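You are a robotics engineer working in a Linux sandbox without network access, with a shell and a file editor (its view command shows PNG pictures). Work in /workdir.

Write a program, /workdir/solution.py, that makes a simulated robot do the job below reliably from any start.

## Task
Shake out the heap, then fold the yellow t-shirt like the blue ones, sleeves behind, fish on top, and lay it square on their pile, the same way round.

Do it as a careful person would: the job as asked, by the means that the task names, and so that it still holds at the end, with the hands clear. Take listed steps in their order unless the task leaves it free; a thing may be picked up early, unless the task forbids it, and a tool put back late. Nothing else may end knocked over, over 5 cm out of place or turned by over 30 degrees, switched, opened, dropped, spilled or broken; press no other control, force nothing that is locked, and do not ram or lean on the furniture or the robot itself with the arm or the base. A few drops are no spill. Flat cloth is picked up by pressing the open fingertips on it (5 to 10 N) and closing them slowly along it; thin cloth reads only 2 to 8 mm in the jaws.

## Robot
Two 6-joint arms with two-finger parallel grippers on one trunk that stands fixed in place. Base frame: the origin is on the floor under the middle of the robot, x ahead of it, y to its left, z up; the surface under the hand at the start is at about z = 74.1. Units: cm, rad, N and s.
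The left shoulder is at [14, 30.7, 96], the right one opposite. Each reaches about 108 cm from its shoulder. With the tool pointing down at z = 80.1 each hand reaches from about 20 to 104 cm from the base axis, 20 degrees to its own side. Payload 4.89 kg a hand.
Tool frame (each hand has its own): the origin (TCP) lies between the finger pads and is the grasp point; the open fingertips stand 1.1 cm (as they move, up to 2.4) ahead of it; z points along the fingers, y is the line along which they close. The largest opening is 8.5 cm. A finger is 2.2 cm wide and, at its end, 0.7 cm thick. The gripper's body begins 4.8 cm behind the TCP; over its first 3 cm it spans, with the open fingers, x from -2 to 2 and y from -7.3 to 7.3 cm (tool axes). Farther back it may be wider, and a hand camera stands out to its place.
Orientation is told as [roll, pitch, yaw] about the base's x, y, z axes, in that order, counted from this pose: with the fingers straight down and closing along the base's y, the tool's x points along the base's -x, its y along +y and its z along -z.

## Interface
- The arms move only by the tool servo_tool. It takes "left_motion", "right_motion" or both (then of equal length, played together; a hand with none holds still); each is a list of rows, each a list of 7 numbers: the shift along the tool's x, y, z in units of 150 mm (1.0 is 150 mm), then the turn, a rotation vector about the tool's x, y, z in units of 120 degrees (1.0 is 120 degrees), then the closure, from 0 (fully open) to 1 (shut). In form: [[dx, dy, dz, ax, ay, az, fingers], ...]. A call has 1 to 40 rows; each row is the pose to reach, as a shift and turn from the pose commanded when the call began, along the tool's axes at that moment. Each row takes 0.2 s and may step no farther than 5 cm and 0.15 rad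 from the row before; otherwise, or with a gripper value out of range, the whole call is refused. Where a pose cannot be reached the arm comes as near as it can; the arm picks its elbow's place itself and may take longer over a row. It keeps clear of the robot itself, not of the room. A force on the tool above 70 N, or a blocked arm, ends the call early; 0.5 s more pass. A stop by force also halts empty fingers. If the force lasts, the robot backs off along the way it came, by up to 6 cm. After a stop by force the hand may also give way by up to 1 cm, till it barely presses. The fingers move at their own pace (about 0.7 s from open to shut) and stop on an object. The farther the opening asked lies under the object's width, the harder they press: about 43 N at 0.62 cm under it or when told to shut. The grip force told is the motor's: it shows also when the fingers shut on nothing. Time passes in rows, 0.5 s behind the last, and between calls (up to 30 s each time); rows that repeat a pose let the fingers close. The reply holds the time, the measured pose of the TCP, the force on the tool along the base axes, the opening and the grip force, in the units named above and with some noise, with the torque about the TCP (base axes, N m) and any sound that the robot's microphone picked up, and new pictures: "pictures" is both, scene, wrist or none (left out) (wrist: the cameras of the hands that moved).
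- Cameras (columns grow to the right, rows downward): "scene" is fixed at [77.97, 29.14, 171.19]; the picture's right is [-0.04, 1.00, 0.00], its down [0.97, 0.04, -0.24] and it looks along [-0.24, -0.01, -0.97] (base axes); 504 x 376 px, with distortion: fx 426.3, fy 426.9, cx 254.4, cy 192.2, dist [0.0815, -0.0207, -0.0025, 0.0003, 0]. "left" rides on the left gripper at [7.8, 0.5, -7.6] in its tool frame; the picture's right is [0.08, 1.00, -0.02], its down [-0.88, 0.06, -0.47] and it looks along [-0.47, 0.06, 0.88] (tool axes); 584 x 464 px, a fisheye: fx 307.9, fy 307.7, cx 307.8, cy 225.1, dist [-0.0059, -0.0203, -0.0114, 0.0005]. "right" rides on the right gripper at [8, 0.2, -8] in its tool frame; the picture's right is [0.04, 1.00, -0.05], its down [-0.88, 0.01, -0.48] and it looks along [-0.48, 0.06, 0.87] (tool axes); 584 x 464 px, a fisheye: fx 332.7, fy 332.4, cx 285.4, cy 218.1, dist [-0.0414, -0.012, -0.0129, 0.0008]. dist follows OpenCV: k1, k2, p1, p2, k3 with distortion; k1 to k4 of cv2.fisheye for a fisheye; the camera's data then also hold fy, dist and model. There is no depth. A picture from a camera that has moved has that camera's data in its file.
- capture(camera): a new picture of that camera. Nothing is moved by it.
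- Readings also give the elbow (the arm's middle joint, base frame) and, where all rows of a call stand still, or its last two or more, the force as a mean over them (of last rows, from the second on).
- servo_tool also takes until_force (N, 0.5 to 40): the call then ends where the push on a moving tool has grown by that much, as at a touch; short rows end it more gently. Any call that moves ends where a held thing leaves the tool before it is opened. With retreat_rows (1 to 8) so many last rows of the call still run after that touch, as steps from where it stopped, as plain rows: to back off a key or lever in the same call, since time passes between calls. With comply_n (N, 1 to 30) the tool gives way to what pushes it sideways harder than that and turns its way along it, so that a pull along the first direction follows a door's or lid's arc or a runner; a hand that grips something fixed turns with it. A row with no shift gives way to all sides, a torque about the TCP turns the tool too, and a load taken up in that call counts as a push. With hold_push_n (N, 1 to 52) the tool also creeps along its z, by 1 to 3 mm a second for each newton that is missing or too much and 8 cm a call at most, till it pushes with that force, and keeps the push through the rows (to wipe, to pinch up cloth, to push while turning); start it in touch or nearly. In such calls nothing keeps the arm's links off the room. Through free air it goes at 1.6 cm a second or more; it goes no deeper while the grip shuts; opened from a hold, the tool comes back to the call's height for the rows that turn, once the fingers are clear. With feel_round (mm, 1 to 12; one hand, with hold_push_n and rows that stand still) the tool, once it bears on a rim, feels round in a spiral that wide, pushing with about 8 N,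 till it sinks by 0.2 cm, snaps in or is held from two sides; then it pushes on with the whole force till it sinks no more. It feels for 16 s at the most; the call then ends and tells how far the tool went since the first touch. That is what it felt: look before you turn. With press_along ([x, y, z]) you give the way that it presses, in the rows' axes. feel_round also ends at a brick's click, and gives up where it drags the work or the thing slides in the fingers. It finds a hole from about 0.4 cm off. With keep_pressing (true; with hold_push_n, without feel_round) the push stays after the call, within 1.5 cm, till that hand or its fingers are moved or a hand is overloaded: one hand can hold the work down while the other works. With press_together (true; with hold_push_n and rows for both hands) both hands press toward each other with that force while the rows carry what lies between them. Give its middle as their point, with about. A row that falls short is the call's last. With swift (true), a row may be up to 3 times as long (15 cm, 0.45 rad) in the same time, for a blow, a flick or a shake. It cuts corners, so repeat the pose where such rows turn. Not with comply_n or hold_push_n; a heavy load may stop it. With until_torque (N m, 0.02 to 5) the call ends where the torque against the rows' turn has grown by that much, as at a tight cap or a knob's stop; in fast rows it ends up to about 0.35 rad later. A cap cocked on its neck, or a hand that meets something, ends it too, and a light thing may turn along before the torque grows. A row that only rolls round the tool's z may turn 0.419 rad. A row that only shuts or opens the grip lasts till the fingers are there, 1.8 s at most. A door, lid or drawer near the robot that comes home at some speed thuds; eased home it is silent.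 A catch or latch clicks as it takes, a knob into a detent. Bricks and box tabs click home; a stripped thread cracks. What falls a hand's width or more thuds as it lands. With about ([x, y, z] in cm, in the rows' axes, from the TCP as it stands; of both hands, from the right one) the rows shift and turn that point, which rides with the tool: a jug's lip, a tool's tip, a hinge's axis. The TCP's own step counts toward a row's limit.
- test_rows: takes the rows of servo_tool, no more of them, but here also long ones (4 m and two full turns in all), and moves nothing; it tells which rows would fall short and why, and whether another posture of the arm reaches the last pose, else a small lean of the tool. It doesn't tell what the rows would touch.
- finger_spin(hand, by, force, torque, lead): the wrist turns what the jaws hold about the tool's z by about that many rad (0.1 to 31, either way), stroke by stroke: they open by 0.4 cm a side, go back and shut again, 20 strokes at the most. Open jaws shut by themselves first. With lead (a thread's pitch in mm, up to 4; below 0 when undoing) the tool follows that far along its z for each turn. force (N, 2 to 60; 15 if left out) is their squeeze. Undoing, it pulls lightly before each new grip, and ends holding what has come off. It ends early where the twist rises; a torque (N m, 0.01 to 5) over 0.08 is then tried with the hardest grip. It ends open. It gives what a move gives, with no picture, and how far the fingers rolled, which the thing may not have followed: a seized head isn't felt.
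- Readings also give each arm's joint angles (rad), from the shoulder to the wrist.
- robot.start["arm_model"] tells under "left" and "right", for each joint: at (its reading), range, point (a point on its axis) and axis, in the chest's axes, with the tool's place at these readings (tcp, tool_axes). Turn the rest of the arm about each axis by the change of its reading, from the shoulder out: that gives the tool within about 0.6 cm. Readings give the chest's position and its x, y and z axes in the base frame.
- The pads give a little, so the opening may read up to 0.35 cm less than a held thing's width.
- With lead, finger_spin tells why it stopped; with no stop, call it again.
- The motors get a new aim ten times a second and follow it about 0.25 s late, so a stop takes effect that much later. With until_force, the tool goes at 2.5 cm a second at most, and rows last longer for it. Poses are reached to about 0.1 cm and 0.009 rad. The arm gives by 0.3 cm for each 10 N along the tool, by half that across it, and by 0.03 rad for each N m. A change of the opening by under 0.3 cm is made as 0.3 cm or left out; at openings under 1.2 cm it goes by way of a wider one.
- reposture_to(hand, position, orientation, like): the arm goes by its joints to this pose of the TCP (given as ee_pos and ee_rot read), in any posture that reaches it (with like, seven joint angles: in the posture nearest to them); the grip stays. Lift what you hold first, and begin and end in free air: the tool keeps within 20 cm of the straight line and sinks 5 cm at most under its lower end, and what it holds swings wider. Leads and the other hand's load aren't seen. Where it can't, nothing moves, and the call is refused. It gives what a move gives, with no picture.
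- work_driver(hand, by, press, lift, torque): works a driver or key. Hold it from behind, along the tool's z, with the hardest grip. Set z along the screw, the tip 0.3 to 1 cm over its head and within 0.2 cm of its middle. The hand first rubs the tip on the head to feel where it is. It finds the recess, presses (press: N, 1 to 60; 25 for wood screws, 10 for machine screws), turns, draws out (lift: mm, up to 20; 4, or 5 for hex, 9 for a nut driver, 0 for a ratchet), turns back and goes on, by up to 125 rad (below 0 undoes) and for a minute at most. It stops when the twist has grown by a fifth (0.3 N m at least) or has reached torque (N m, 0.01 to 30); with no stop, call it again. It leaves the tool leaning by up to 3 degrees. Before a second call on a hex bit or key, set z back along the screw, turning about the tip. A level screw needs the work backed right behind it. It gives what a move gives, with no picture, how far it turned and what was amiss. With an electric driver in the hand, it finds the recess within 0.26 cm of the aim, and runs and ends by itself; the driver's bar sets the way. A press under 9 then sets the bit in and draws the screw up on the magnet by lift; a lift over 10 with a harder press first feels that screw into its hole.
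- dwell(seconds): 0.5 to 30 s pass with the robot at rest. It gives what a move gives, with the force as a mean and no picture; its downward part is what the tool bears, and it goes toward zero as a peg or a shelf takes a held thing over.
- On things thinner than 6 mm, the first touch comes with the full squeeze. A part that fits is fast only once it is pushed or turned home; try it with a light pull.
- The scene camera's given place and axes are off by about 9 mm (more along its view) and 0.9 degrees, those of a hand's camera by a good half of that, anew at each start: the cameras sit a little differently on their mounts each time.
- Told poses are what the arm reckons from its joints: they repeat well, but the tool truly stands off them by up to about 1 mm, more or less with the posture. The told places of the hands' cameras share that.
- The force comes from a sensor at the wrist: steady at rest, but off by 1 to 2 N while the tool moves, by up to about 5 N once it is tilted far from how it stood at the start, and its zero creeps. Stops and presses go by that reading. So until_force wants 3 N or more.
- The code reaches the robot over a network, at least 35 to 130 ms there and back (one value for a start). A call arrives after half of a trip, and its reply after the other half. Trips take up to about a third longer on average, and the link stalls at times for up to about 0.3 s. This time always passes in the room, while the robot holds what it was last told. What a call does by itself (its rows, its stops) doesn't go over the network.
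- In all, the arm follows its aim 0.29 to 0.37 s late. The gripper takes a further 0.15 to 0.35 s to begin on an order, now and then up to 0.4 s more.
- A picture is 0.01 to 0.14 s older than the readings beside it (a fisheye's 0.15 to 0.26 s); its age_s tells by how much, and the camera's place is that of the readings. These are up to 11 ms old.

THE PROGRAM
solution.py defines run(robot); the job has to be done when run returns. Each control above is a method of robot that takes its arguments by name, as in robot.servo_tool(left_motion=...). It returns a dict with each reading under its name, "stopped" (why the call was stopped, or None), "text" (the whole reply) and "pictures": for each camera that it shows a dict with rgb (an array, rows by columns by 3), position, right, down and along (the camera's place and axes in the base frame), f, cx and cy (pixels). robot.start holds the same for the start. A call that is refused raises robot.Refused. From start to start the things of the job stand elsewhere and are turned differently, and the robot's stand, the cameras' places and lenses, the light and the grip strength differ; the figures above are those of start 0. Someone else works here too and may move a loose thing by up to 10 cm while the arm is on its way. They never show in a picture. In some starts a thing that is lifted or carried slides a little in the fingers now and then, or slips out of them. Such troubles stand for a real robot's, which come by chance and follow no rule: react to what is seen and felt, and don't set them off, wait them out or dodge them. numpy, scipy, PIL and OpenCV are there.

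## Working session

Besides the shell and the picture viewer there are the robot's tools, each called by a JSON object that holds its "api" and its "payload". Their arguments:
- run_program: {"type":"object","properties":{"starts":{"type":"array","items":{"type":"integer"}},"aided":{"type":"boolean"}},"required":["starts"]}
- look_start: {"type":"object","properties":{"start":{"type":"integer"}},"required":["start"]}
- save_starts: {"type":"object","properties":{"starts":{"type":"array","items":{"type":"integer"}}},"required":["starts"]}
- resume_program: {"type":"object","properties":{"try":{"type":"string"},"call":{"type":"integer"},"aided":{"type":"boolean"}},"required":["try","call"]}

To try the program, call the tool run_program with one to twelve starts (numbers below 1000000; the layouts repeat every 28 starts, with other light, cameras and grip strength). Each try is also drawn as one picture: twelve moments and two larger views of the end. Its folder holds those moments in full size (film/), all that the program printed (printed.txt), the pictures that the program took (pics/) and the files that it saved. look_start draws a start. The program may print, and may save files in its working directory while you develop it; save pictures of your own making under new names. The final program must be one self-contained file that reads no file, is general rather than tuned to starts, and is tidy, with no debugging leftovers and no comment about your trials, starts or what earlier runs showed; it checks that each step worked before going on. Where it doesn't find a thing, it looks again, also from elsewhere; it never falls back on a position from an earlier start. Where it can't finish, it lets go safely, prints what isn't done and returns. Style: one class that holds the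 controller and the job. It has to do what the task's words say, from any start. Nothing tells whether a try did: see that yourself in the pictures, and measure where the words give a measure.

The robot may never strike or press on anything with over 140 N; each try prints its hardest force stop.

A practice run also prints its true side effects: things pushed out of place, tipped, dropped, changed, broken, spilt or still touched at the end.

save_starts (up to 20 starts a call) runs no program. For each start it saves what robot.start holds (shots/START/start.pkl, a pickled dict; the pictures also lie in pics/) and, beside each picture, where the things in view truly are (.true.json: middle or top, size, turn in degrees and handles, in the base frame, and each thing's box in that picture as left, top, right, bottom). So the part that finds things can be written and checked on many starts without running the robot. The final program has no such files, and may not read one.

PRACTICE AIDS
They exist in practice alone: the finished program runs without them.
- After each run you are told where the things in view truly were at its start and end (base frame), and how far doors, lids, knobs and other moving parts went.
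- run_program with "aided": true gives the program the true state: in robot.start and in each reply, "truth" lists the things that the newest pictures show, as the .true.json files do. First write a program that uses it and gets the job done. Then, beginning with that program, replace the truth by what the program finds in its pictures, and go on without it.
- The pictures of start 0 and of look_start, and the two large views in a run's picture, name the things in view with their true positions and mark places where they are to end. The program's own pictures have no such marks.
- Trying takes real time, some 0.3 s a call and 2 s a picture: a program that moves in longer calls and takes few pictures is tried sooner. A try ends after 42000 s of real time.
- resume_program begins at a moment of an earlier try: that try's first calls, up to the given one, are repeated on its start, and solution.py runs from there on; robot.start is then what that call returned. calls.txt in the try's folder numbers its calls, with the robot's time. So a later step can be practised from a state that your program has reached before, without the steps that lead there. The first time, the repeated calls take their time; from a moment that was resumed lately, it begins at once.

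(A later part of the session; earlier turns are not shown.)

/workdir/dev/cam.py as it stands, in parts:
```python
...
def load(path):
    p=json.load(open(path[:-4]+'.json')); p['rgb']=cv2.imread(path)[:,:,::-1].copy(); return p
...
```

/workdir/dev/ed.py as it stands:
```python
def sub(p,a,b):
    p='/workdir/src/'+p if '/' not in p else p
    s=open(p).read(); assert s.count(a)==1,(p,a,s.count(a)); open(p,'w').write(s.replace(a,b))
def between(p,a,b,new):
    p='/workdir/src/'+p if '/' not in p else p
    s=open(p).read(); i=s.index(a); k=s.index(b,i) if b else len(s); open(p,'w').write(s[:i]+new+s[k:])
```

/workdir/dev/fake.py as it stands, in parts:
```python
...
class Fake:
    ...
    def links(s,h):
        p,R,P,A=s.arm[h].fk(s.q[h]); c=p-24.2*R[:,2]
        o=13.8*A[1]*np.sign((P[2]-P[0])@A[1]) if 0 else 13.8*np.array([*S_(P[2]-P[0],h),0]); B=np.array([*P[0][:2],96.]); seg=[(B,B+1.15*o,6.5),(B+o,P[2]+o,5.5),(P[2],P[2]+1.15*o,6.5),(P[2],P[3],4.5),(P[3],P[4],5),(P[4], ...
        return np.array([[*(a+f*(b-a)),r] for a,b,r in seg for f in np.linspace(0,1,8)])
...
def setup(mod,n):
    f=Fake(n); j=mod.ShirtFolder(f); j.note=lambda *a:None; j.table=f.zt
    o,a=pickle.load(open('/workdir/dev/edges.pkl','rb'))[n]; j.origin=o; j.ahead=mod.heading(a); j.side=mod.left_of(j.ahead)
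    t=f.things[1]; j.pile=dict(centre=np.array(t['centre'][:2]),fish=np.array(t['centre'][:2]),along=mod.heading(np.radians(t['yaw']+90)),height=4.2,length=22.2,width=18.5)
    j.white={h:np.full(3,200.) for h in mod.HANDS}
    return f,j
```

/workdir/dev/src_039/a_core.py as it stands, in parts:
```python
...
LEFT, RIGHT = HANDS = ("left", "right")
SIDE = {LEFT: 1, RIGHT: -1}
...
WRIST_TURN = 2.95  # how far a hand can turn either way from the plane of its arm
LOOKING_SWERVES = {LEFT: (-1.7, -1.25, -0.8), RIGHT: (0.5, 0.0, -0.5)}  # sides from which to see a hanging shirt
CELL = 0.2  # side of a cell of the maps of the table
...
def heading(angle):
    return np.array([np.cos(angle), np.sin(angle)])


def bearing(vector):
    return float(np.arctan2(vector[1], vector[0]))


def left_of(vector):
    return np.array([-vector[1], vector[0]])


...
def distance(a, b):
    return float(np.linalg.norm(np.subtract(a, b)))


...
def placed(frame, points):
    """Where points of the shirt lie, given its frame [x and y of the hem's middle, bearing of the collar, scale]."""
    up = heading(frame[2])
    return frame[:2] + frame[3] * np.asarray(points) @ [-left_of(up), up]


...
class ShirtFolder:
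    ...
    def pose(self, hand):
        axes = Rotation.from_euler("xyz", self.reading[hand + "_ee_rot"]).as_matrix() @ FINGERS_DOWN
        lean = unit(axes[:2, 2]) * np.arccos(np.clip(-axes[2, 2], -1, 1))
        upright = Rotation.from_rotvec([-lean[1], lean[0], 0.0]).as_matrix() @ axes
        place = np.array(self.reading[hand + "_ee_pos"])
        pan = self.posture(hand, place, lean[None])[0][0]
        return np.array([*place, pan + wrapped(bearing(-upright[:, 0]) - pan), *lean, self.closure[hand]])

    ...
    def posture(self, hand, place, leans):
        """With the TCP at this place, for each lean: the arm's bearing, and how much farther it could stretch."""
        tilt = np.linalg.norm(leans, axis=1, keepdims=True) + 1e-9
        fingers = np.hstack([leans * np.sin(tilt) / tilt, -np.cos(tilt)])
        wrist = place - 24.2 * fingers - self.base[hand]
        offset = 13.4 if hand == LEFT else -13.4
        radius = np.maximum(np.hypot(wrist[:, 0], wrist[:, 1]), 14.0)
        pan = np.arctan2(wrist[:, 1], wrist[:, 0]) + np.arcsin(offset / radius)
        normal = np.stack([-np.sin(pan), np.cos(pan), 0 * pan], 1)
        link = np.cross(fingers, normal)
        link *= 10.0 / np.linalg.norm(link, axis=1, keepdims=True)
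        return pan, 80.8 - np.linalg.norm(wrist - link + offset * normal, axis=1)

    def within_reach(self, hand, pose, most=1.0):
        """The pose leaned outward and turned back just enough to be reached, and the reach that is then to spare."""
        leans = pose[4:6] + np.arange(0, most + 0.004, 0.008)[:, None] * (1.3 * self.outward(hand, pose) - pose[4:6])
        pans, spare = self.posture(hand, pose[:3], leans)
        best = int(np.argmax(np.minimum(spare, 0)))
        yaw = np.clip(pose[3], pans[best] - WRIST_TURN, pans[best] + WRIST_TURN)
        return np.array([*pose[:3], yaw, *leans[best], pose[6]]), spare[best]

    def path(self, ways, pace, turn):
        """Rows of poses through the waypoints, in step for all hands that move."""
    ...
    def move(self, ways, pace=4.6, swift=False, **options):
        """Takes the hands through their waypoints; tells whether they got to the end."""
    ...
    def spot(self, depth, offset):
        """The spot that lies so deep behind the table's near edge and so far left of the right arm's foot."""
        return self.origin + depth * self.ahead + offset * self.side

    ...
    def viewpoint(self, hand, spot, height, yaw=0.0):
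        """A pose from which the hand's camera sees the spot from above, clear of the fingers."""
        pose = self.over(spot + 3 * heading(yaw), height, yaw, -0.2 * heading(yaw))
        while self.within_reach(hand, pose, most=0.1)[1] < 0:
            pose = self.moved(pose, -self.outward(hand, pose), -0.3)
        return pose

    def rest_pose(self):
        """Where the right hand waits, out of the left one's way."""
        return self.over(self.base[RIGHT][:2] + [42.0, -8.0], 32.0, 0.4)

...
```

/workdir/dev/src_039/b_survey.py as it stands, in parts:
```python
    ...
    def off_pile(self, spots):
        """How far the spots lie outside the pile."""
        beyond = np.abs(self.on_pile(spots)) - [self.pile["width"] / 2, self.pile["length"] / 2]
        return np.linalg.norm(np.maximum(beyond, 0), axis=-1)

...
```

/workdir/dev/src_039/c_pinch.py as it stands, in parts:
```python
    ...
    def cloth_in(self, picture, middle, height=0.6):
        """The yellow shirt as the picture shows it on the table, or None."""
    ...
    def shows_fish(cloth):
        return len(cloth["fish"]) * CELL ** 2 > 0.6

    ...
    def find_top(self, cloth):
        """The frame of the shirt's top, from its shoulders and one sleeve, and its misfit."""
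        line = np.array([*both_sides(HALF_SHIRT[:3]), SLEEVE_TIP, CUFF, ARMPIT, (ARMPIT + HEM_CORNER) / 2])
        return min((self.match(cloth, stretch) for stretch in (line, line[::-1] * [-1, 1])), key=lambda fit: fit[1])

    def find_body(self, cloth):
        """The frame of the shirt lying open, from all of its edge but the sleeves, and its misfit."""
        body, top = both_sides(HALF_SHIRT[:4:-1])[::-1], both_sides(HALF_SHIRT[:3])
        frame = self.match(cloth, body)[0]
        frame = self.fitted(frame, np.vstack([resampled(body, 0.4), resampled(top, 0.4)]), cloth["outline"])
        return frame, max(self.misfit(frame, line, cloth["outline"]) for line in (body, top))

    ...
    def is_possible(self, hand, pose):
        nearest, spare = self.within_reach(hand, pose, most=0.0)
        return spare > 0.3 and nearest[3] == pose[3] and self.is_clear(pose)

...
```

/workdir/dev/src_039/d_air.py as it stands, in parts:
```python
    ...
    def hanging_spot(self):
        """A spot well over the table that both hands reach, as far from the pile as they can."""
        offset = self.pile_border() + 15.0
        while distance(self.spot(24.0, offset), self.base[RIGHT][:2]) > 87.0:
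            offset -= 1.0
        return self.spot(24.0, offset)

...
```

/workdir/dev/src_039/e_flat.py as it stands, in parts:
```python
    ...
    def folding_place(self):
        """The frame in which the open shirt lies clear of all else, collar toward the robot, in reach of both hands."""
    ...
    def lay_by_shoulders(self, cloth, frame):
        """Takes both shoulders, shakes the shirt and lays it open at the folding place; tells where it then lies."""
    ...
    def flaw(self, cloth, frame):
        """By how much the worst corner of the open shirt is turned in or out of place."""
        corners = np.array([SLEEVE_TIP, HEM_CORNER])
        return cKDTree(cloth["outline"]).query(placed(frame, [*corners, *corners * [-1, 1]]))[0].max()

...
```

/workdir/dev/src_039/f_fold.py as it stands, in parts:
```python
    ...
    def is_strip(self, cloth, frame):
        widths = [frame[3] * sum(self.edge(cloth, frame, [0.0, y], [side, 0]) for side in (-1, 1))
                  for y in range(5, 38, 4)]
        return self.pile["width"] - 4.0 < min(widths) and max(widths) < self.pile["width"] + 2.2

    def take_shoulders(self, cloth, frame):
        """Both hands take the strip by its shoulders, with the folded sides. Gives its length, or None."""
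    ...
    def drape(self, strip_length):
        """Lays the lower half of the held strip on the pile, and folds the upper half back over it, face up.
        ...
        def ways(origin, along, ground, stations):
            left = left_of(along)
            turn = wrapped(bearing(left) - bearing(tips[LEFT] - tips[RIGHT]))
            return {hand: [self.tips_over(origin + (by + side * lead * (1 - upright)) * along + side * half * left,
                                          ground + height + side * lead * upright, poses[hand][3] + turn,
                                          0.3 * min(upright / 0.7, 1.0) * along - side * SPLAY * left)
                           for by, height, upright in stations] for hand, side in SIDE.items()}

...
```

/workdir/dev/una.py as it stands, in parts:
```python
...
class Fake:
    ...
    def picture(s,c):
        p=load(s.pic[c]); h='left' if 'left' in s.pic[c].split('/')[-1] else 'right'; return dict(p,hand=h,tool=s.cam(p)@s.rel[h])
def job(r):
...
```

View /workdir/v/a.png

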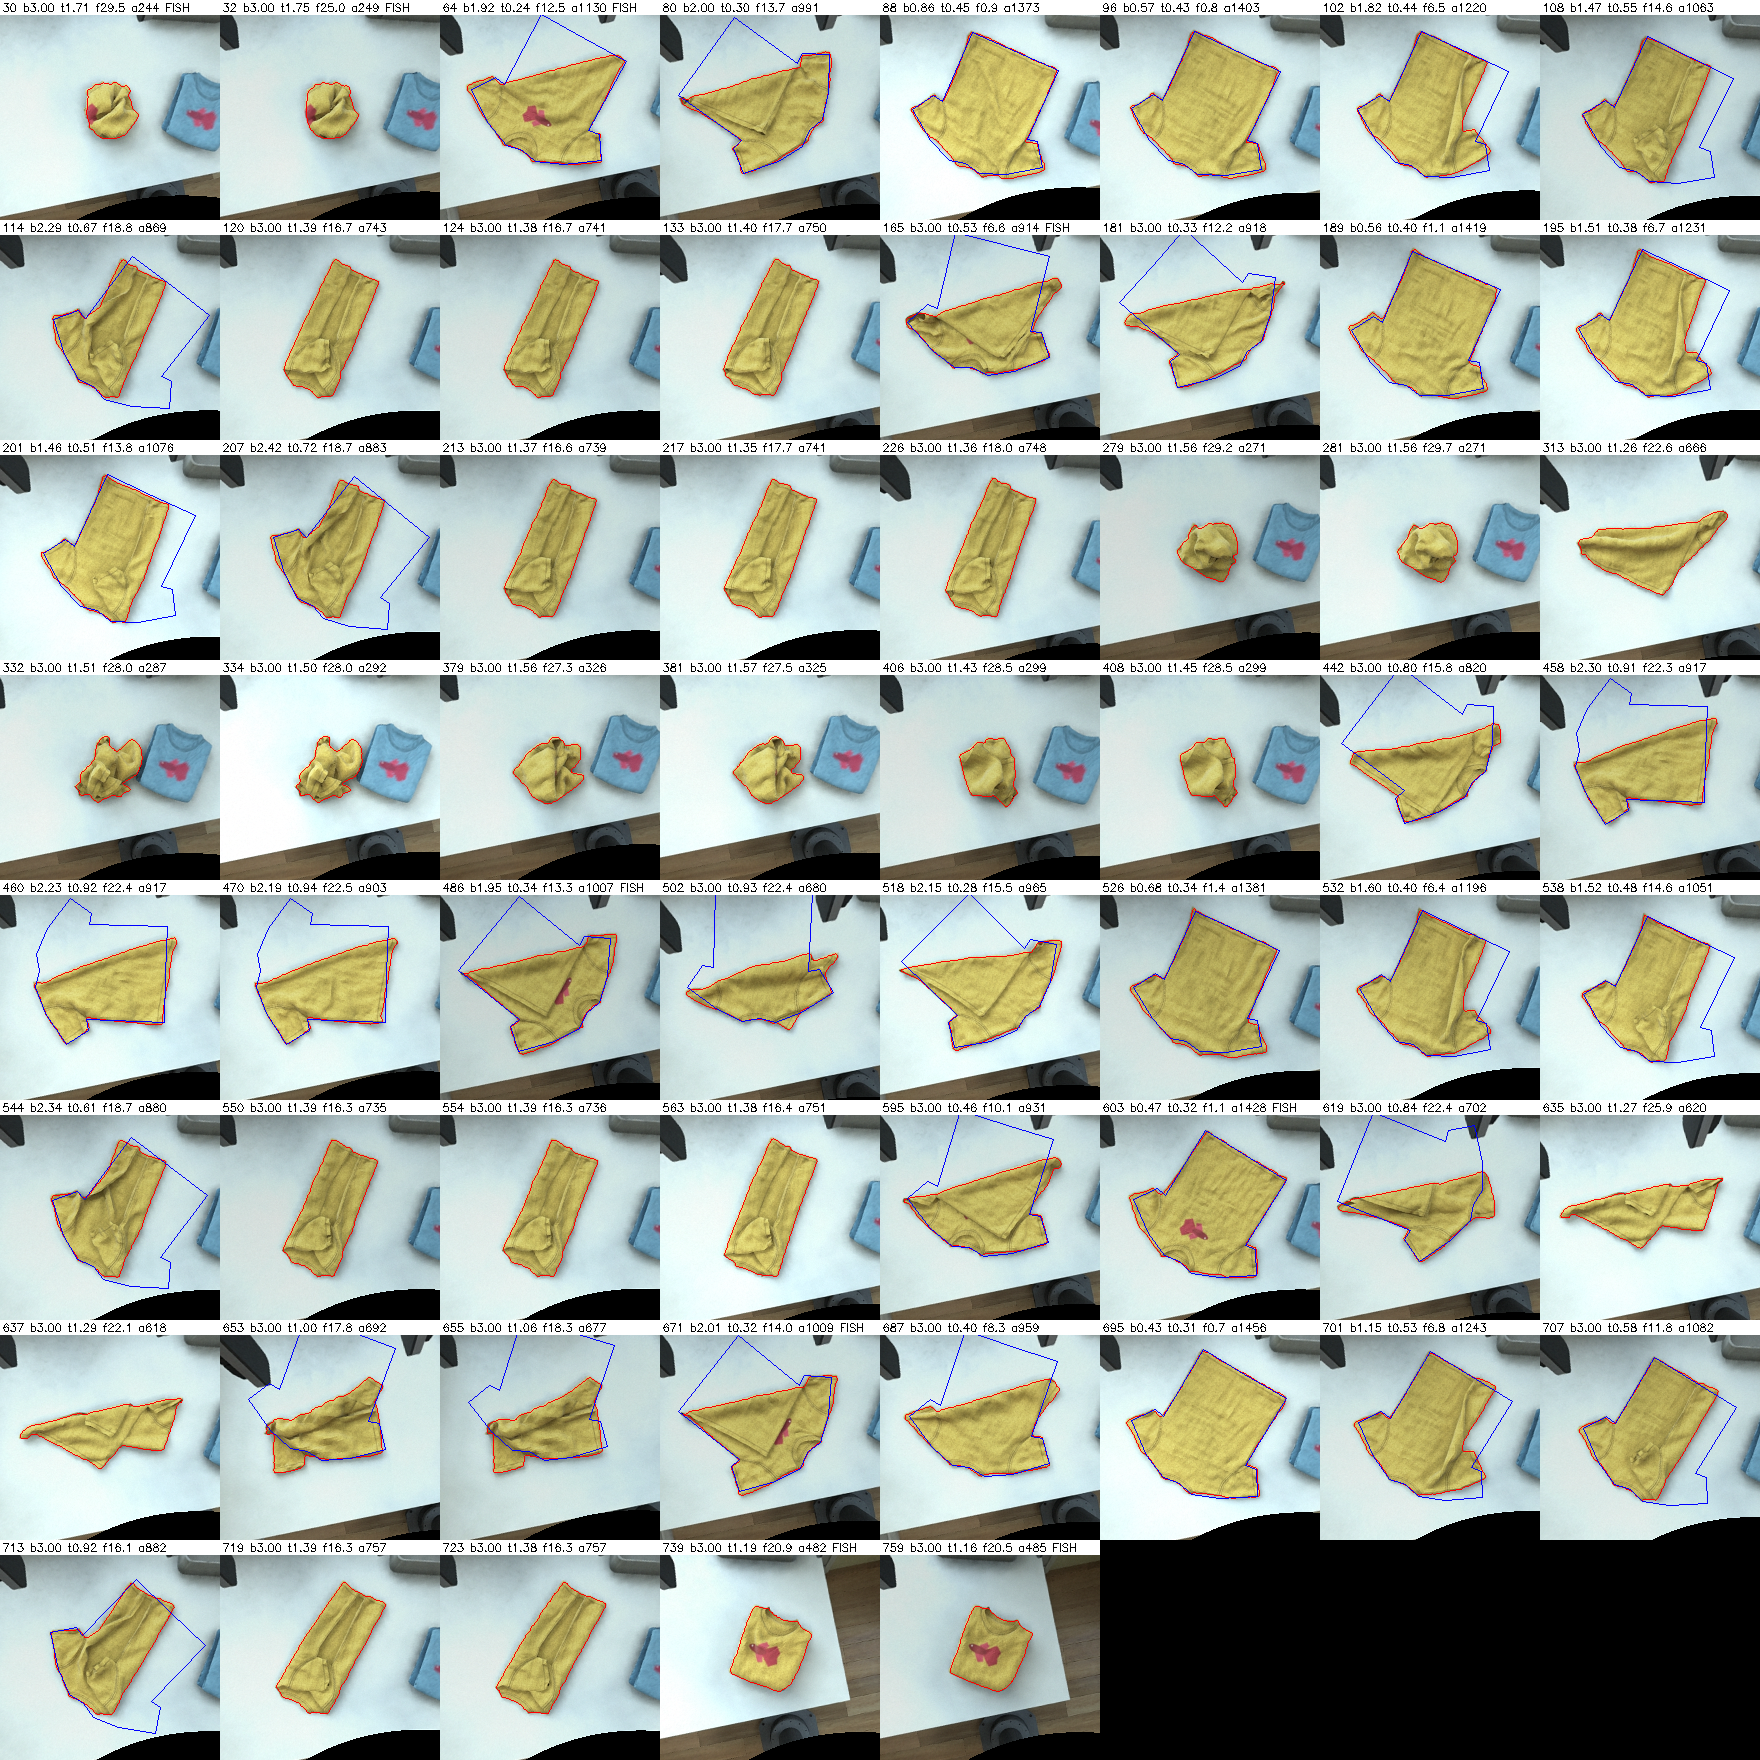

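```bash
cd /workdir; sed -n '124,133p;217,226p;554,563p' runs/040_start167/calls.txt | awk '{printf "%s:%s%s ",$1,$2,($4=="capture"?"c":"")}'; echo; sed -n '226,408p' runs/040_start167/calls.txt | awk '{if($4=="capture")printf "c"; else printf " %s:%.1f",$1,$2-p; p=$2}'; echo
cat > dev/t27.py <<'EOF'
import una,fake
from una import *
np.set_printoptions(precision=2,suppress=True)
r=sys.argv[1]; f,j,looks=job(r); n=int(r.split('start')[1])
for a,b in zip(*[map(int,sys.argv[2:])]*2):
    p=f.picture(a); cl=j.cloth_in(p,np.array(p['position'][:2])+5*j.ahead); fr=j.find_body(cl)[0]
    st=j.cloth_in(f.picture(b),S.placed(fr,S.NAPE/2),1.0)
    F=fake.Fake(n); j.robot=F; j.reading=F.start; j.closure=dict(left=0.,right=0.)
    j.move({'right':j.rest_pose(),'left':j.viewpoint('left',cl['centre'],44,0)})
    def show(w):
        A,B=F.links('left'),F.links('right'); d=(np.linalg.norm(A[:,None,:3]-B[None,:,:3],axis=2)-A[:,None,3]-B[None,:,3]); i,k=np.unravel_index(d.argmin(),d.shape)
        print(' ',w,'L',j.pose('left'),'R',j.pose('right'),'gap %.1f links'%d.min(),i//8,k//8,A[i,:3],B[k,:3],'qL',F.q['left'])
    L=j.take_shoulders(st,fr); print(a,fr); show('pinched')
    class Stop(Exception): pass
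    def carry(ways):
        rows=j.path({h:np.atleast_2d(w) for h,w in ways.items()},4.6,.135)
        for i in range(len(rows['left'])):
            j.move({h:rows[h][i] for h in rows})
            if i in(1,3,5,8): show(i+1)
        raise Stop
    j.carry=carry
    try: j.drape(L)
    except Stop: del j.carry
EOF
python3 dev/t27.py 040_start167 96 124 695 723
```

```text
124:277.3c 125:283.1 126:287.1 127:288.4 128:289.9 129:291.5 130:293.2 131:294.7 132:300.3 133:300.4c 217:500.4c 218:506.2 219:509.6 220:511.0 221:512.7 222:514.1 223:515.7 224:516.6 225:522.4 226:522.5c 554:1218.4c 555:1224.4 556:1228.5 557:1230.0 558:1231.7 559:1233.0 560:1234.8 561:1235.7 562:1241.5 563:1241.5c 
c 227:3.4 228:3.4 229:4.1 230:3.3c 232:1.6c 234:1.3c 236:4.7 237:2.2 238:4.2c 240:1.4c 242:1.4c 244:4.7 245:1.5 246:4.4 247:2.1 248:3.4c 250:1.5c 252:1.6c 254:4.2 255:2.0 256:4.1c 258:1.5c 260:1.5c 262:3.5 263:1.5 264:4.0 265:1.5 266:1.4c 268:2.3c 270:1.5c 272:3.4 273:1.6 274:2.7 275:3.8 276:1.7 277:1.7 278:4.9c 280:1.4c 282:2.0 283:3.5 284:3.7 285:3.3c 287:1.6c 289:1.3c 291:3.5 292:1.9 293:4.2c 295:1.3c 297:1.5c 299:3.5 300:2.1 301:3.4c 303:1.6c 305:1.4c 307:4.4 308:3.4 309:2.9 310:5.1 311:2.7 312:5.1c 314:3.8 315:3.4 316:4.1 317:4.3c 319:1.6c 321:1.4c 323:5.1 324:4.6 325:1.7 326:1.8 327:4.5 328:5.0 329:1.9 330:1.5 331:2.0c 333:1.6c 335:2.1 336:3.2 337:1.8 338:3.2 339:3.8 340:3.5c 342:1.5c 344:1.4c 346:5.1 347:1.9 348:4.4c 350:1.4c 352:1.5c 354:4.2 355:2.2 356:3.4c 358:1.6c 360:1.4c 362:4.5 363:1.5 364:5.1 365:1.9 366:4.3c 368:1.4c 370:1.4c 372:1.7 373:1.6 374:3.6 375:3.7 376:2.0 377:1.5 378:5.1c 380:1.6c 382:2.0 383:4.2 384:3.8 385:3.3c 387:1.6c 389:1.3c 391:3.5 392:2.1 393:4.2c 395:1.6c 397:1.4c 399:1.7 400:1.6 401:2.8 402:3.7 403:1.8 404:1.5 405:5.0c 407:1.5c
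96 [82.39 42.43  2.7   0.99]
  pinched L [51.64 63.17 78.86 -1.99 -0.13 -0.38  1.  ] R [45.73 51.71 78.86  1.26  0.19  0.46  1.  ] gap 4.7 links 9 9 [50.29 61.51 97.1 ] [45.16 52.13 97.2 ] qL [-0.79  0.49  1.91  2.03  1.4  -2.81]
  2 L [50.9  63.74 83.05 -1.99 -0.01 -0.45  1.  ] R [44.76 52.22 83.05  1.26  0.37  0.4   1.  ] gap 4.0 links 0 4 [17.62 31.19 96.  ] [32.26 35.41 98.77] qL [-0.87  0.39  1.95  1.98  1.29 -2.9 ]
  4 L [50.85 63.87 89.51 -1.99  0.07 -0.49  1.  ] R [44.57 52.31 89.51  1.26  0.46  0.4   1.  ] gap 1.9 links 1 4 [ 18.51  35.31 107.69] [ 30.29  35.73 103.91] qL [-0.91  0.27  1.91  1.83  1.22 -2.96]
  6 L [51.73 63.4  97.01 -1.99  0.07 -0.49  1.  ] R [45.45 51.84 97.01  1.26  0.47  0.45  1.  ] gap 2.7 links 1 4 [ 18.35  34.92 113.87] [ 31.14  34.56 110.53] qL [-0.89  0.19  1.8   1.64  1.21 -2.94]
  9 L [ 55.34  61.44 109.02  -1.99   0.07  -0.49   1.  ] R [ 49.06  49.88 109.02   1.26   0.49   0.58   1.  ] gap 6.3 links 1 4 [ 17.96  34.08 119.97] [ 34.48  30.94 119.75] qL [-0.81  0.16  1.53  1.36  1.18 -2.86]
695 [81.78 39.83  2.6   1.01]
  pinched L [53.47 64.21 78.86 -2.1  -0.17 -0.36  1.  ] R [46.16 53.24 78.81  1.14  0.31  0.57  1.  ] gap 7.7 links 9 9 [51.94 62.72 97.1 ] [44.5  51.23 96.98] qL [-0.76  0.53  1.83  1.98  1.43 -2.89]
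  2 L [52.79 64.87 83.11 -2.1  -0.06 -0.45  1.  ] R [45.32 54.03 83.09  1.14  0.43  0.5   1.  ] gap 3.9 links 0 4 [17.36 30.92 96.  ] [31.97 35.64 96.14] qL [-0.84  0.44  1.85  1.91  1.32 -2.99]
  4 L [52.77 65.   89.51 -2.08  0.02 -0.5   1.  ] R [45.21 54.24 89.51  1.14  0.48  0.52  1.  ] gap 3.0 links 1 4 [ 18.91  35.64 107.43] [ 31.    35.75 101.45] qL [-0.87  0.34  1.81  1.76  1.25 -3.01]
  6 L [53.59 64.42 97.01 -2.09  0.02 -0.5   1.  ] R [46.02 53.66 97.01  1.14  0.49  0.56  1.  ] gap 3.2 links 1 4 [ 18.08  34.6  107.71] [ 31.81  34.67 108.12] qL [-0.86  0.27  1.7   1.58  1.24 -3.01]
  9 L [ 56.94  62.07 109.03  -2.1    0.02  -0.5    1.  ] R [ 49.38  51.3  109.03   1.14   0.51   0.66   1.  ] gap 5.7 links 1 4 [ 19.26  35.23 119.63] [ 34.88  31.36 117.89] qL [-0.79  0.23  1.43  1.3   1.21 -2.95]
```

```bash
cd /workdir; cat > dev/t28.py <<'EOF'
from off import *
from fake import setup
for n in range(28):
    f,j=setup(S,n); h=j.hanging_spot(); g=j.folding_place()
    print(n,'ahead %.2f'%S.bearing(j.ahead),'hang',h.round(0),'dL %.0f dR %.0f offpile %.0f'%(S.distance(h,j.base['left'][:2]),S.distance(h,j.base['right'][:2]),j.off_pile(h)),'goal %.2f'%g[2],'nape',S.placed(g,S.NAPE).round(0),'room %.0f'%S.distance(S.placed(g,[-10,38]),j.base['left'][:2]))
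EOF
python3 dev/t28.py; python3 -c "
import pickle,numpy as np
s=pickle.load(open('/workdir/shots/167/start.pkl','rb'))
for h in('left','right'): print(h,s['arm_model'][h]['point'],s['arm_model'][h]['axis'],s['arm_model'][h]['at'])"
```

```text
0 ahead 0.01 hang [67. 20.] dL 65 dR 87 offpile 5 goal 2.69 nape [51. 51.] room 44
1 ahead -0.04 hang [65. 21.] dL 63 dR 87 offpile 12 goal 2.64 nape [54. 45.] room 47
2 ahead -0.20 hang [68.  5.] dL 72 dR 78 offpile 17 goal 2.79 nape [56. 26.] room 56
3 ahead 0.08 hang [65. 22.] dL 63 dR 87 offpile 2 goal 2.64 nape [52. 53.] room 44
4 ahead 0.05 hang [67. 20.] dL 65 dR 87 offpile 12 goal 2.64 nape [53. 48.] room 45
5 ahead 0.13 hang [63. 23.] dL 61 dR 86 offpile 0 goal 2.74 nape [50. 52.] room 44
6 ahead -0.06 hang [68. 19.] dL 67 dR 87 offpile 6 goal 2.59 nape [57. 48.] room 48
7 ahead -0.17 hang [71. 15.] dL 70 dR 86 offpile 15 goal 2.69 nape [58. 34.] room 54
8 ahead -0.05 hang [68. 18.] dL 67 dR 86 offpile 10 goal 2.64 nape [56. 45.] room 48
9 ahead -0.10 hang [67. 15.] dL 67 dR 84 offpile 18 goal 2.84 nape [53. 30.] room 52
10 ahead -0.26 hang [70. 16.] dL 69 dR 87 offpile 7 goal 2.54 nape [60. 44.] room 52
11 ahead 0.14 hang [64. 22.] dL 61 dR 86 offpile 5 goal 2.64 nape [53. 50.] room 45
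12 ahead 0.02 hang [65. 21.] dL 63 dR 86 offpile 4 goal 2.59 nape [52. 53.] room 44
13 ahead -0.15 hang [74. 12.] dL 74 dR 86 offpile 8 goal 2.59 nape [61. 42.] room 53
14 ahead 0.11 hang [63. 24.] dL 59 dR 87 offpile 7 goal 2.69 nape [51. 50.] room 44
15 ahead 0.18 hang [60. 25.] dL 57 dR 86 offpile 18 goal 2.74 nape [49. 41.] room 44
16 ahead -0.17 hang [68. 18.] dL 67 dR 86 offpile 14 goal 2.69 nape [56. 36.] room 51
17 ahead 0.14 hang [64. 22.] dL 61 dR 87 offpile 11 goal 2.69 nape [52. 44.] room 46
18 ahead -0.09 hang [71. 15.] dL 70 dR 86 offpile 7 goal 2.64 nape [58. 48.] room 50
19 ahead -0.15 hang [68. 19.] dL 66 dR 87 offpile 2 goal 2.59 nape [56. 51.] room 48
20 ahead 0.04 hang [62. 24.] dL 59 dR 86 offpile 1 goal 2.59 nape [53. 56.] room 44
21 ahead -0.06 hang [68. 19.] dL 66 dR 87 offpile 0 goal 2.54 nape [55. 55.] room 46
22 ahead -0.25 hang [69. 12.] dL 70 dR 83 offpile 15 goal 2.69 nape [58. 34.] room 54
23 ahead 0.02 hang [69. 18.] dL 67 dR 86 offpile 13 goal 2.69 nape [54. 42.] room 48
24 ahead 0.08 hang [63. 23.] dL 60 dR 87 offpile 8 goal 2.64 nape [53. 49.] room 45
25 ahead 0.19 hang [62. 25.] dL 58 dR 87 offpile 13 goal 2.69 nape [51. 44.] room 44
26 ahead 0.06 hang [66. 21.] dL 63 dR 87 offpile 0 goal 2.69 nape [52. 53.] room 45
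27 ahead 0.19 hang [59. 26.] dL 55 dR 87 offpile 3 goal 2.69 nape [46. 58.] room 39
left [[6.0, 42.0, 0.0], [13.54, 30.44, 0.0], [13.54, 30.44, 0.0], [-2.72, 35.47, 41.08], [29.94, 56.79, 37.17], [36.88, 46.15, 37.17], [45.21, 51.61, 27.13]] [[0.0, 0.0, -1.0], [-0.5466, 0.8374, 0.0], [0.0, 0.0, 0.0], [-0.5466, 0.8374, 0.0], [0.5466, -0.8374, 0.0], [0.8374, 0.5466, -0.0037], [0.0041, 0.0004, 1.0]] [-0.57823, -0.25883, 0.0, 1.92964, 1.66714, 1.57272, -0.58032]
right [[6.0, -42.0, 0.0], [-2.43, -31.07, 0.0], [-2.43, -31.07, 0.0], [15.79, -33.56, 40.49], [46.82, -9.63, 39.45], [39.06, 0.43, 39.45], [46.98, 6.55, 29.46]] [[0.0, 0.0, 1.0], [-0.6108, 0.7918, 0.0], [0.0, 0.0, 0.0], [-0.6108, 0.7918, 0.0], [0.6108, -0.7918, 0.0], [-0.7918, -0.6108, -0.0006], [0.0001, 0.0009, -1.0]] [0.65712, 0.30857, 0.0, 1.28875, 1.59802, 1.57027, 0.65764]
```

```bash
cd /workdir; cat > dev/t29.py <<'EOF'
import una,fake
from una import *
for r in sys.argv[1:]:
    r=r.split('/')[-1]; f,j,looks=job(r); n=int(r.split('start')[1]); out=[]; goal=j.folding_place(); j.folding_place=lambda:goal
    j.follow_pile=lambda p:False; j.hem_offset=lambda p:0.; j.picture=lambda h:None; last=None
    for c in looks:
        p=f.picture(c); cl=j.cloth_in(p,np.array(p['position'][:2])+5*j.ahead)
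        if not cl or cl['area']<600 or j.shows_fish(cl): continue
        body,bm=j.find_body(cl); top,tm=j.find_top(cl); fr=body if bm<1.1 else top if tm<.7 else None
        strip=c-4 in looks and last is not None and j.is_strip(cl,last)
        if bm<1.1 and j.flaw(cl,body)<3.3: last=body
        if not strip and (fr is None or S.heading(fr[2])@j.ahead>0 or c-6 in looks and c+6 in looks): continue
        F=fake.Fake(n); j.robot=F; j.reading=F.start; j.closure=dict(left=0.,right=0.)
        j.move({'right':j.rest_pose(),'left':j.viewpoint('left',cl['centre'],44,0)})
        if strip: L=j.take_shoulders(cl,last); L and j.drape(L)
        else: j.lay_by_shoulders(cl,fr)
        w={}
        for who,d in F.warn:
            for k in('shoulder','near'):
                if k in d: key=who.split('<')[0][:6]+':'+k[0]; w[key]=min(w.get(key,9),d[k])
        if w and min(v+3.5*(k[-1]=='n') for k,v in w.items())<5: out.append('%d%s(+%d) %s'%(c,'S'*strip,min([x for x in looks if x>c]+[9999])-c,w))
    print(r,n%28,' '.join(out).replace("'",''),flush=True)
EOF
(timeout 570 python3 dev/t29.py runs/038_start139 runs/038_start1{12,14,16,21,22,24,27,30,33,37} > /tmp/a.txt 2>&1 & timeout 570 python3 dev/t29.py runs/040_start167 runs/040_start1[1-3]* > /tmp/b.txt 2>&1; wait); cat /tmp/a.txt /tmp/b.txt | cut -c1-1800
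```

```text
Traceback (most recent call last):
  File "/workdir/dev/t29.py", line 21, in <module>
    if w and min(v+3.5*(k[-1]=='n') for k,v in w.items())<5: out.append('%d%s(+%d) %s'%(c,'S'*strip,min([x for x in looks if x>c]+[9999])-c,w))
                                                                                          ~~~^~~~~~
TypeError: can't multiply sequence by non-int of type 'numpy.bool'
Traceback (most recent call last):
  File "/workdir/dev/t29.py", line 21, in <module>
    if w and min(v+3.5*(k[-1]=='n') for k,v in w.items())<5: out.append('%d%s(+%d) %s'%(c,'S'*strip,min([x for x in looks if x>c]+[9999])-c,w))
                                                                                          ~~~^~~~~~
TypeError: can't multiply sequence by non-int of type 'numpy.bool'
```

```bash
cd /workdir; sed -i "s/'S'\*strip/'S'*bool(strip)/" dev/t29.py; export OMP_NUM_THREADS=1 OPENBLAS_NUM_THREADS=1; (timeout 570 python3 dev/t29.py runs/038_start139 runs/038_start1{12,14,16,21,22,24,27,30,33,37} > /tmp/a.txt 2>&1 & timeout 570 python3 dev/t29.py runs/040_start167 runs/040_start1[1-3]* > /tmp/b.txt 2>&1; wait); cat /tmp/a.txt /tmp/b.txt | cut -c1-1800
```

```text
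038_start139 27 118(+8) {let_go:s: 4.3} 126(+8) {pinch:s: 5.8, let_go:s: 4.5} 134(+6) {let_go:s: 4.4} 162S(+10) {drape:s: 3.5} 236(+8) {pinch:s: 2.0, lay_by:s: 5.5, let_go:s: 4.3} 244(+8) {pinch:s: 5.4, let_go:s: 4.5} 252(+6) {pinch:s: 4.8, let_go:s: 4.4} 280S(+16) {drape:s: 3.8} 386(+8) {pinch:s: 6.0, let_go:s: 4.3} 442(+3) {pinch:s: 0.5, lay_by:s: 3.7, let_go:s: 4.3} 445(+8) {pinch:s: 1.6, lay_by:s: 4.9, let_go:s: 4.3} 453(+6) {pinch:s: 5.7, let_go:s: 4.5} 481S(+13) {pinch:s: 5.3, drape:s: 3.5} 602(+8) {shake:s: 6.0, let_go:s: 4.3} 610(+8) {pinch:s: 5.7, let_go:s: 4.4} 618(+32) {pinch:s: 5.6, let_go:s: 4.4} 650(+8) {shake:s: 4.6, let_go:s: 4.2} 658(+8) {pinch:s: 5.1, let_go:s: 4.4} 666(+6) {pinch:s: 5.9, let_go:s: 4.4} 694S(+10) {drape:s: 3.6} 760(+5) {pinch:s: 1.5, lay_by:s: 5.5, let_go:s: 4.3} 765(+3) {pinch:s: 1.6, lay_by:s: 5.6, let_go:s: 4.3} 768(+16) {pinch:s: 1.5, lay_by:s: 5.5, let_go:s: 4.3} 784(+8) {pinch:s: 0.3, lay_by:s: 3.6, let_go:s: 4.3} 792(+6) {pinch:s: 5.7, let_go:s: 4.5} 820S(+13) {pinch:s: 5.9, drape:s: 3.5} 949(+16) {let_go:s: 4.3} 987(+8) {shake:s: 5.9, let_go:s: 4.2} 995(+16) {pinch:s: 3.5, let_go:s: 4.6} 1035(+8) {pinch:s: 3.8, let_go:s: 4.6} 1043(+16) {let_go:s: 4.4} 1059(+8) {pinch:s: 1.7, lay_by:s: 5.4, let_go:s: 4.3} 1067(+5) {pinch:s: 0.7, lay_by:s: 4.3, let_go:s: 4.3} 1072(+16) {pinch:s: 0.8, lay_by:s: 4.4, let_go:s: 4.3} 1088(+8) {pinch:s: 3.9, let_go:s: 4.3} 1096(+6) {pinch:s: 5.3, let_go:s: 4.5} 1124S(+16) {pinch:s: 5.4, drape:s: 4.0}
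038_start112 0 
038_start114 2 
038_start116 4 
038_start121 9 118S(+13) {over_p:n: 1.2}
038_start122 10 
038_start124 12 
038_start127 15 80(+8) {lay_by:n: -0.3}
038_start130 18 
038_start133 21 
038_start137 25 295(+8) {pinch:n: 1.1, lay_by:n: -3.0}
040_start167 27 80(+8) {shake:s: 4.5, let_go:s: 2.9} 88(+8) {pinch:s: 3.6, let_go:s: 3.0} 96(+6) {pinch:s: 4.2, let_go:s: 3.0} 124S(+9) {pinch:s: 5.7, drape:s: 1.7} 181(+8) {let_go:s: 2.8} 189(+6) {pinch:s: 4.3, let_go:s: 3.0} 217S(+9) {pinch:s: 5.1, drape:s: 1.8} 518(+8) {let_go:s: 2.9} 526(+6) {pinch:s: 4.4, let_go:s: 3.1} 554S(+9) {pinch:s: 5.1, drape:s: 1.8} 595(+8) {pinch:s: 4.2, let_go:s: 2.8} 687(+8) {pinch:s: 2.0, lay_by:s: 5.9, let_go:s: 2.8} 695(+6) {pinch:s: 3.7, let_go:s: 2.9} 723S(+16) {pinch:s: 4.8, drape:s: 2.2}
040_start113 1 
040_start115 3 116S(+16) {drape:s: 4.9}
040_start118 6 
040_start120 8 
040_start123 11 
040_start125 13 195(+8) {pinch:s: 4.7}
040_start126 14 
040_start129 17 125(+8) {lay_by:n: 1.2}
040_start131 19 
040_start132 20 88(+8) {pinch:s: 4.0, let_go:s: 5.4} 184S(+10) {drape:s: 3.9} 290S(+13) {drape:s: 4.4} 345(+8) {pinch:s: 3.5, let_go:s: 5.4} 381S(+16) {drape:s: 4.9} 745S(+13) {drape:s: 4.3}
040_start136 24 
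```

```bash
cd /workdir; cat > /tmp/e.py <<'EOF'
import sys; sys.path.insert(0,'/workdir/dev')
from ed import *
sub('a_core.py','''LOOKING_SWERVES =''','''WRIST_ROOM = 27.0  # a wrist that keeps so far from the other arm's foot is clear of that arm's shoulder
LOOKING_SWERVES =''')
sub('a_core.py','''"""With the TCP at this place, for each lean: the arm's bearing, and how much farther it could stretch."""''',
 '''"""With the TCP at this place, for each lean: the arm's bearing, its reach to spare, and its wrist's spot."""''')
sub('a_core.py','''        return pan, 80.8 - np.linalg.norm(wrist - link + offset * normal, axis=1)
''','''        spare = 80.8 - np.linalg.norm(wrist - link + offset * normal, axis=1)
        return pan, spare, (self.base[hand] + wrist - link)[:, :2]
''')
between('a_core.py','''        """The pose leaned outward and turned''','''        best = int(''','''        """The pose leaned and turned just enough to be reached past the other arm, and the reach then to spare."""
        outward, other = self.outward(hand, pose), self.base[RIGHT if hand == LEFT else LEFT]
        leans = pose[4:6] + np.arange(0, most + 0.004, 0.008)[:, None] * (1.3 * outward - pose[4:6])
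        room = np.linalg.norm(self.posture(hand, pose[:3], leans)[2] - other[:2], axis=1, keepdims=True)
        leans -= 0.05 * np.maximum(WRIST_ROOM - room, 0.0) * SIDE[hand] * left_of(outward)
        pans, spare, _ = self.posture(hand, pose[:3], leans)
''')
sub('c_pinch.py','nearest[3] == pose[3]','np.allclose(nearest, pose)')
EOF
python3 /tmp/e.py; dev/final.sh; export OMP_NUM_THREADS=1 OPENBLAS_NUM_THREADS=1
cat > dev/t30.py <<'EOF'
import una,fake
from una import *
np.set_printoptions(precision=2,suppress=True,linewidth=200)
for a in sys.argv[1:]:
    r,c=a.split(':'); c=int(c); f,j,looks=job(r); n=int(r.split('start')[1])
    p=f.picture(c); cl=j.cloth_in(p,np.array(p['position'][:2])+5*j.ahead); body,bm=j.find_body(cl); top,tm=j.find_top(cl); fr=body if bm<1.1 else top
    F=fake.Fake(n); j.robot=F; j.reading=F.start; j.closure=dict(left=0.,right=0.); j.move({'right':j.rest_pose(),'left':j.viewpoint('left',cl['centre'],44,0)})
    mv=j.move; print(a,fr)
    def move(ways,pace=4.6,swift=False):
        rows=j.path({h:np.atleast_2d(w) for h,w in ways.items()},pace,.4 if swift else .135)
        for i in range(len(rows['left'])):
            mv({h:rows[h][i] for h in rows}); A,B=F.links('left'),F.links('right'); d=(np.linalg.norm(A[:,None,:3]-B[None,:,:3],axis=2)-A[:,None,3]-B[None,:,3]); u,k=np.unravel_index(d.argmin(),d.shape)
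            if d.min()<1.3: print('  ',i,len(rows['left']),j.pose('left')[:6],j.pose('right')[:6],'%.1f'%d.min(),u//8,k//8)
        return True
    j.move=move; j.lay_by_shoulders(cl,fr)
EOF
sed -i "s/        w={}/        w={} if j.reading['time']>12 else {'NOGRIP':0}/" dev/t29.py
(timeout 570 python3 dev/t29.py runs/038_start139 > /tmp/a.txt 2>&1 & (python3 dev/t29.py runs/040_start167 runs/040_start132; python3 dev/t30.py 038_start137:295 038_start127:80) > /tmp/b.txt 2>&1; wait); cat /tmp/a.txt /tmp/b.txt | sed 's/, let_go:s: 4..//g; s/[0-9]*(+[0-9]*) {let_go:s: 4..} //g' | cut -c1-1500
```

```text
1221 solution.py
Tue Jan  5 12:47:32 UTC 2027
038_start139 27 126(+8) {pinch:s: 5.8} 162S(+10) {drape:s: 3.6} 236(+8) {pinch:s: 2.9} 244(+8) {pinch:s: 5.4} 252(+6) {pinch:s: 4.8} 280S(+16) {drape:s: 3.8} 386(+8) {pinch:s: 6.0} 442(+3) {pinch:s: 2.8} 445(+8) {pinch:s: 2.8} 453(+6) {pinch:s: 5.7} 481S(+13) {pinch:s: 5.3, drape:s: 3.7} 602(+8) {shake:s: 6.0} 610(+8) {pinch:s: 5.7} 618(+32) {pinch:s: 5.6} 650(+8) {shake:s: 4.6} 658(+8) {pinch:s: 5.1} 666(+6) {pinch:s: 5.9} 694S(+10) {drape:s: 3.6} 760(+5) {pinch:s: 3.7} 765(+3) {pinch:s: 3.8} 768(+16) {pinch:s: 3.7} 784(+8) {pinch:s: 2.7} 792(+6) {pinch:s: 5.7} 820S(+13) {pinch:s: 5.9, drape:s: 3.5} 987(+8) {shake:s: 5.9} 995(+16) {pinch:s: 3.5} 1035(+8) {pinch:s: 3.8} 1059(+8) {pinch:s: 2.5} 1067(+5) {pinch:s: 3.2} 1072(+16) {pinch:s: 2.6} 1088(+8) {pinch:s: 3.9} 1096(+6) {pinch:s: 5.3} 1124S(+16) {pinch:s: 5.4, drape:s: 4.0}
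040_start167 27 80(+8) {shake:s: 4.5, let_go:s: 2.9} 88(+8) {pinch:s: 3.6, let_go:s: 3.0} 96(+6) {pinch:s: 4.2, let_go:s: 3.0} 124S(+9) {pinch:s: 5.7, drape:s: 3.4} 181(+8) {let_go:s: 2.8} 189(+6) {pinch:s: 4.3, let_go:s: 3.0} 217S(+9) {pinch:s: 5.1, drape:s: 3.4} 518(+8) {let_go:s: 2.9} 526(+6) {pinch:s: 4.4, let_go:s: 3.1} 554S(+9) {pinch:s: 5.1, drape:s: 3.4} 595(+8) {pinch:s: 4.2, let_go:s: 2.8} 687(+8) {pinch:s: 2.0, lay_by:s: 5.9, let_go:s: 2.8} 695(+6) {pinch:s: 3.7, let_go:s: 2.9} 723S(+16) {pinch:s: 4.8, drape:s: 3.2}
040_start132 20 88(+8) {pinch:s: 4.0, let_go:s: 5.4} 184S(+10) {drape:s: 3.9} 290S(+13) {drape:s: 4.4} 345(+8) {pinch:s: 3.5, let_go:s: 5.4} 381S(+16) {drape:s: 4.9} 745S(+13) {drape:s: 4.3}
038_start137:295 [80.47 61.08 -2.1   1.  ]
   19 20 [49.2  34.97 85.29 -0.53  0.03  0.05] [72.5  20.68 85.43  2.61  0.16 -0.03] 1.2 9 9
   0 13 [49.2  34.97 82.79 -0.53  0.03  0.05] [72.5  20.68 82.93  2.61  0.16 -0.03] 1.2 9 9
   1 13 [49.2  34.97 80.29 -0.53  0.03  0.05] [72.5  20.68 80.43  2.61  0.16 -0.03] 1.2 9 9
   2 13 [49.2  34.97 78.09 -0.53  0.03  0.05] [72.5  20.68 78.23  2.61  0.16 -0.03] 1.2 9 9
   3 13 [49.2  34.97 77.29 -0.53  0.03  0.05] [72.5  20.68 77.43  2.61  0.16 -0.03] 1.2 9 9
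   4 13 [49.34 35.35 77.36 -0.53  0.03  0.05] [72.63 21.06 77.5   2.61  0.16 -0.03] 1.2 9 9
   5 13 [49.65 35.63 77.39 -0.53  0.03  0.05] [72.93 21.34 77.53  2.61  0.16 -0.03] 1.1 9 9
   6 13 [49.75 36.03 77.4  -0.53  0.03  0.05] [73.02 21.75 77.54  2.61  0.16 -0.03] 1.1 9 9
   7 13 [50.05 36.32 77.38 -0.53  0.03  0.05] [73.33 22.04 77.52  2.61  0.16 -0.03] 1.1 9 9
   8 13 [50.15 36.72 77.33 -0.53  0.03  0.05] [73.43 22.44 77.47  2.61  0.16 -0.03] 1.1 9 9
   9 13 [50.25 36.66 77.33 -0.53  0.03  0.05] [73.53 22.38 77.47  2.61  0.16 -0.03] 1.1 9 9
   10 13 [50.15 36.72 77.33 -0.53  0.03  0.05] [73.43 22.44 77.47  2.61  0.16 -0.03] 1.1 9 9
   11 13 [50.2  36.69 77.48 -0.53  0.03  0.05] [73.48 22.41 77.62  2.61  0.16 -0.03] 1.1 9 9
   12 13 [50.2  36.69 78.83 -0.53  0.03  0.05] [73.48 22.41 78.97  2.61  0.16 -0.03] 1.1 9 9
   0 13 [52.6  37.51 82.31 -0.66  0.03  0.04] [72.8  22.43 82.42  2.49  0.17 -0.  ] -0.7 9 9
   1 13 [55.   38.32 85.79 -0.78  0.04  0.04] [72.11 22.45 85.87  2.36  0.18  0.03] -2.2 9 9
   2 13 [57.39 39.13 89.27 -0.91  0.04  0.04] [71.42 22.46 89.31  2.23  0.19  0.06] -3.0 9 9
   3 13 [59.79 39.94 92.74 -1.03  0.05  0.03] [70.73 22.48 92.76  2.11  0.21  0.09] -3.0 9 9
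   4 13 [62.19 40.76 96.22 -1.16  0.05  0.03] [70.05 22.5  96.21  1.98  0.22  0.12] -2.3 9 9
   5 13 [64.58 41.57 99.7  -1.29  0.06  0.03] [69.36 22.52 99.65  1.85  0.23  0.15] -1.2 9 9
   6 13 [ 66.98  42.38 103.18  -1.41   0.06   0.02] [ 68.67  22.53 103.1    1.73   0.24   0.18] 0.2 9 9
038_start127:80 [83.72 57.97 -2.19  1.02]
   1 13 [55.24 38.29 84.43 -0.85  0.03  0.04] [71.96 20.25 84.38  2.29  0.08  0.1 ] 0.9 9 9
   2 13 [57.49 39.56 87.93 -0.96  0.03  0.03] [71.24 20.8  87.86  2.18  0.1   0.13] -0.0 9 9
   3 13 [59.75 40.82 91.44 -1.08  0.03  0.03] [70.51 21.35 91.33  2.06  0.13  0.16] -0.3 9 9
   4 13 [62.   42.09 94.94 -1.2   0.03  0.03] [69.79 21.9  94.81  1.95  0.15  0.18] 0.1 9 9
   5 13 [64.25 43.35 98.44 -1.31  0.04  0.03] [69.07 22.45 98.28  1.83  0.18  0.21] 1.0 9 9
```

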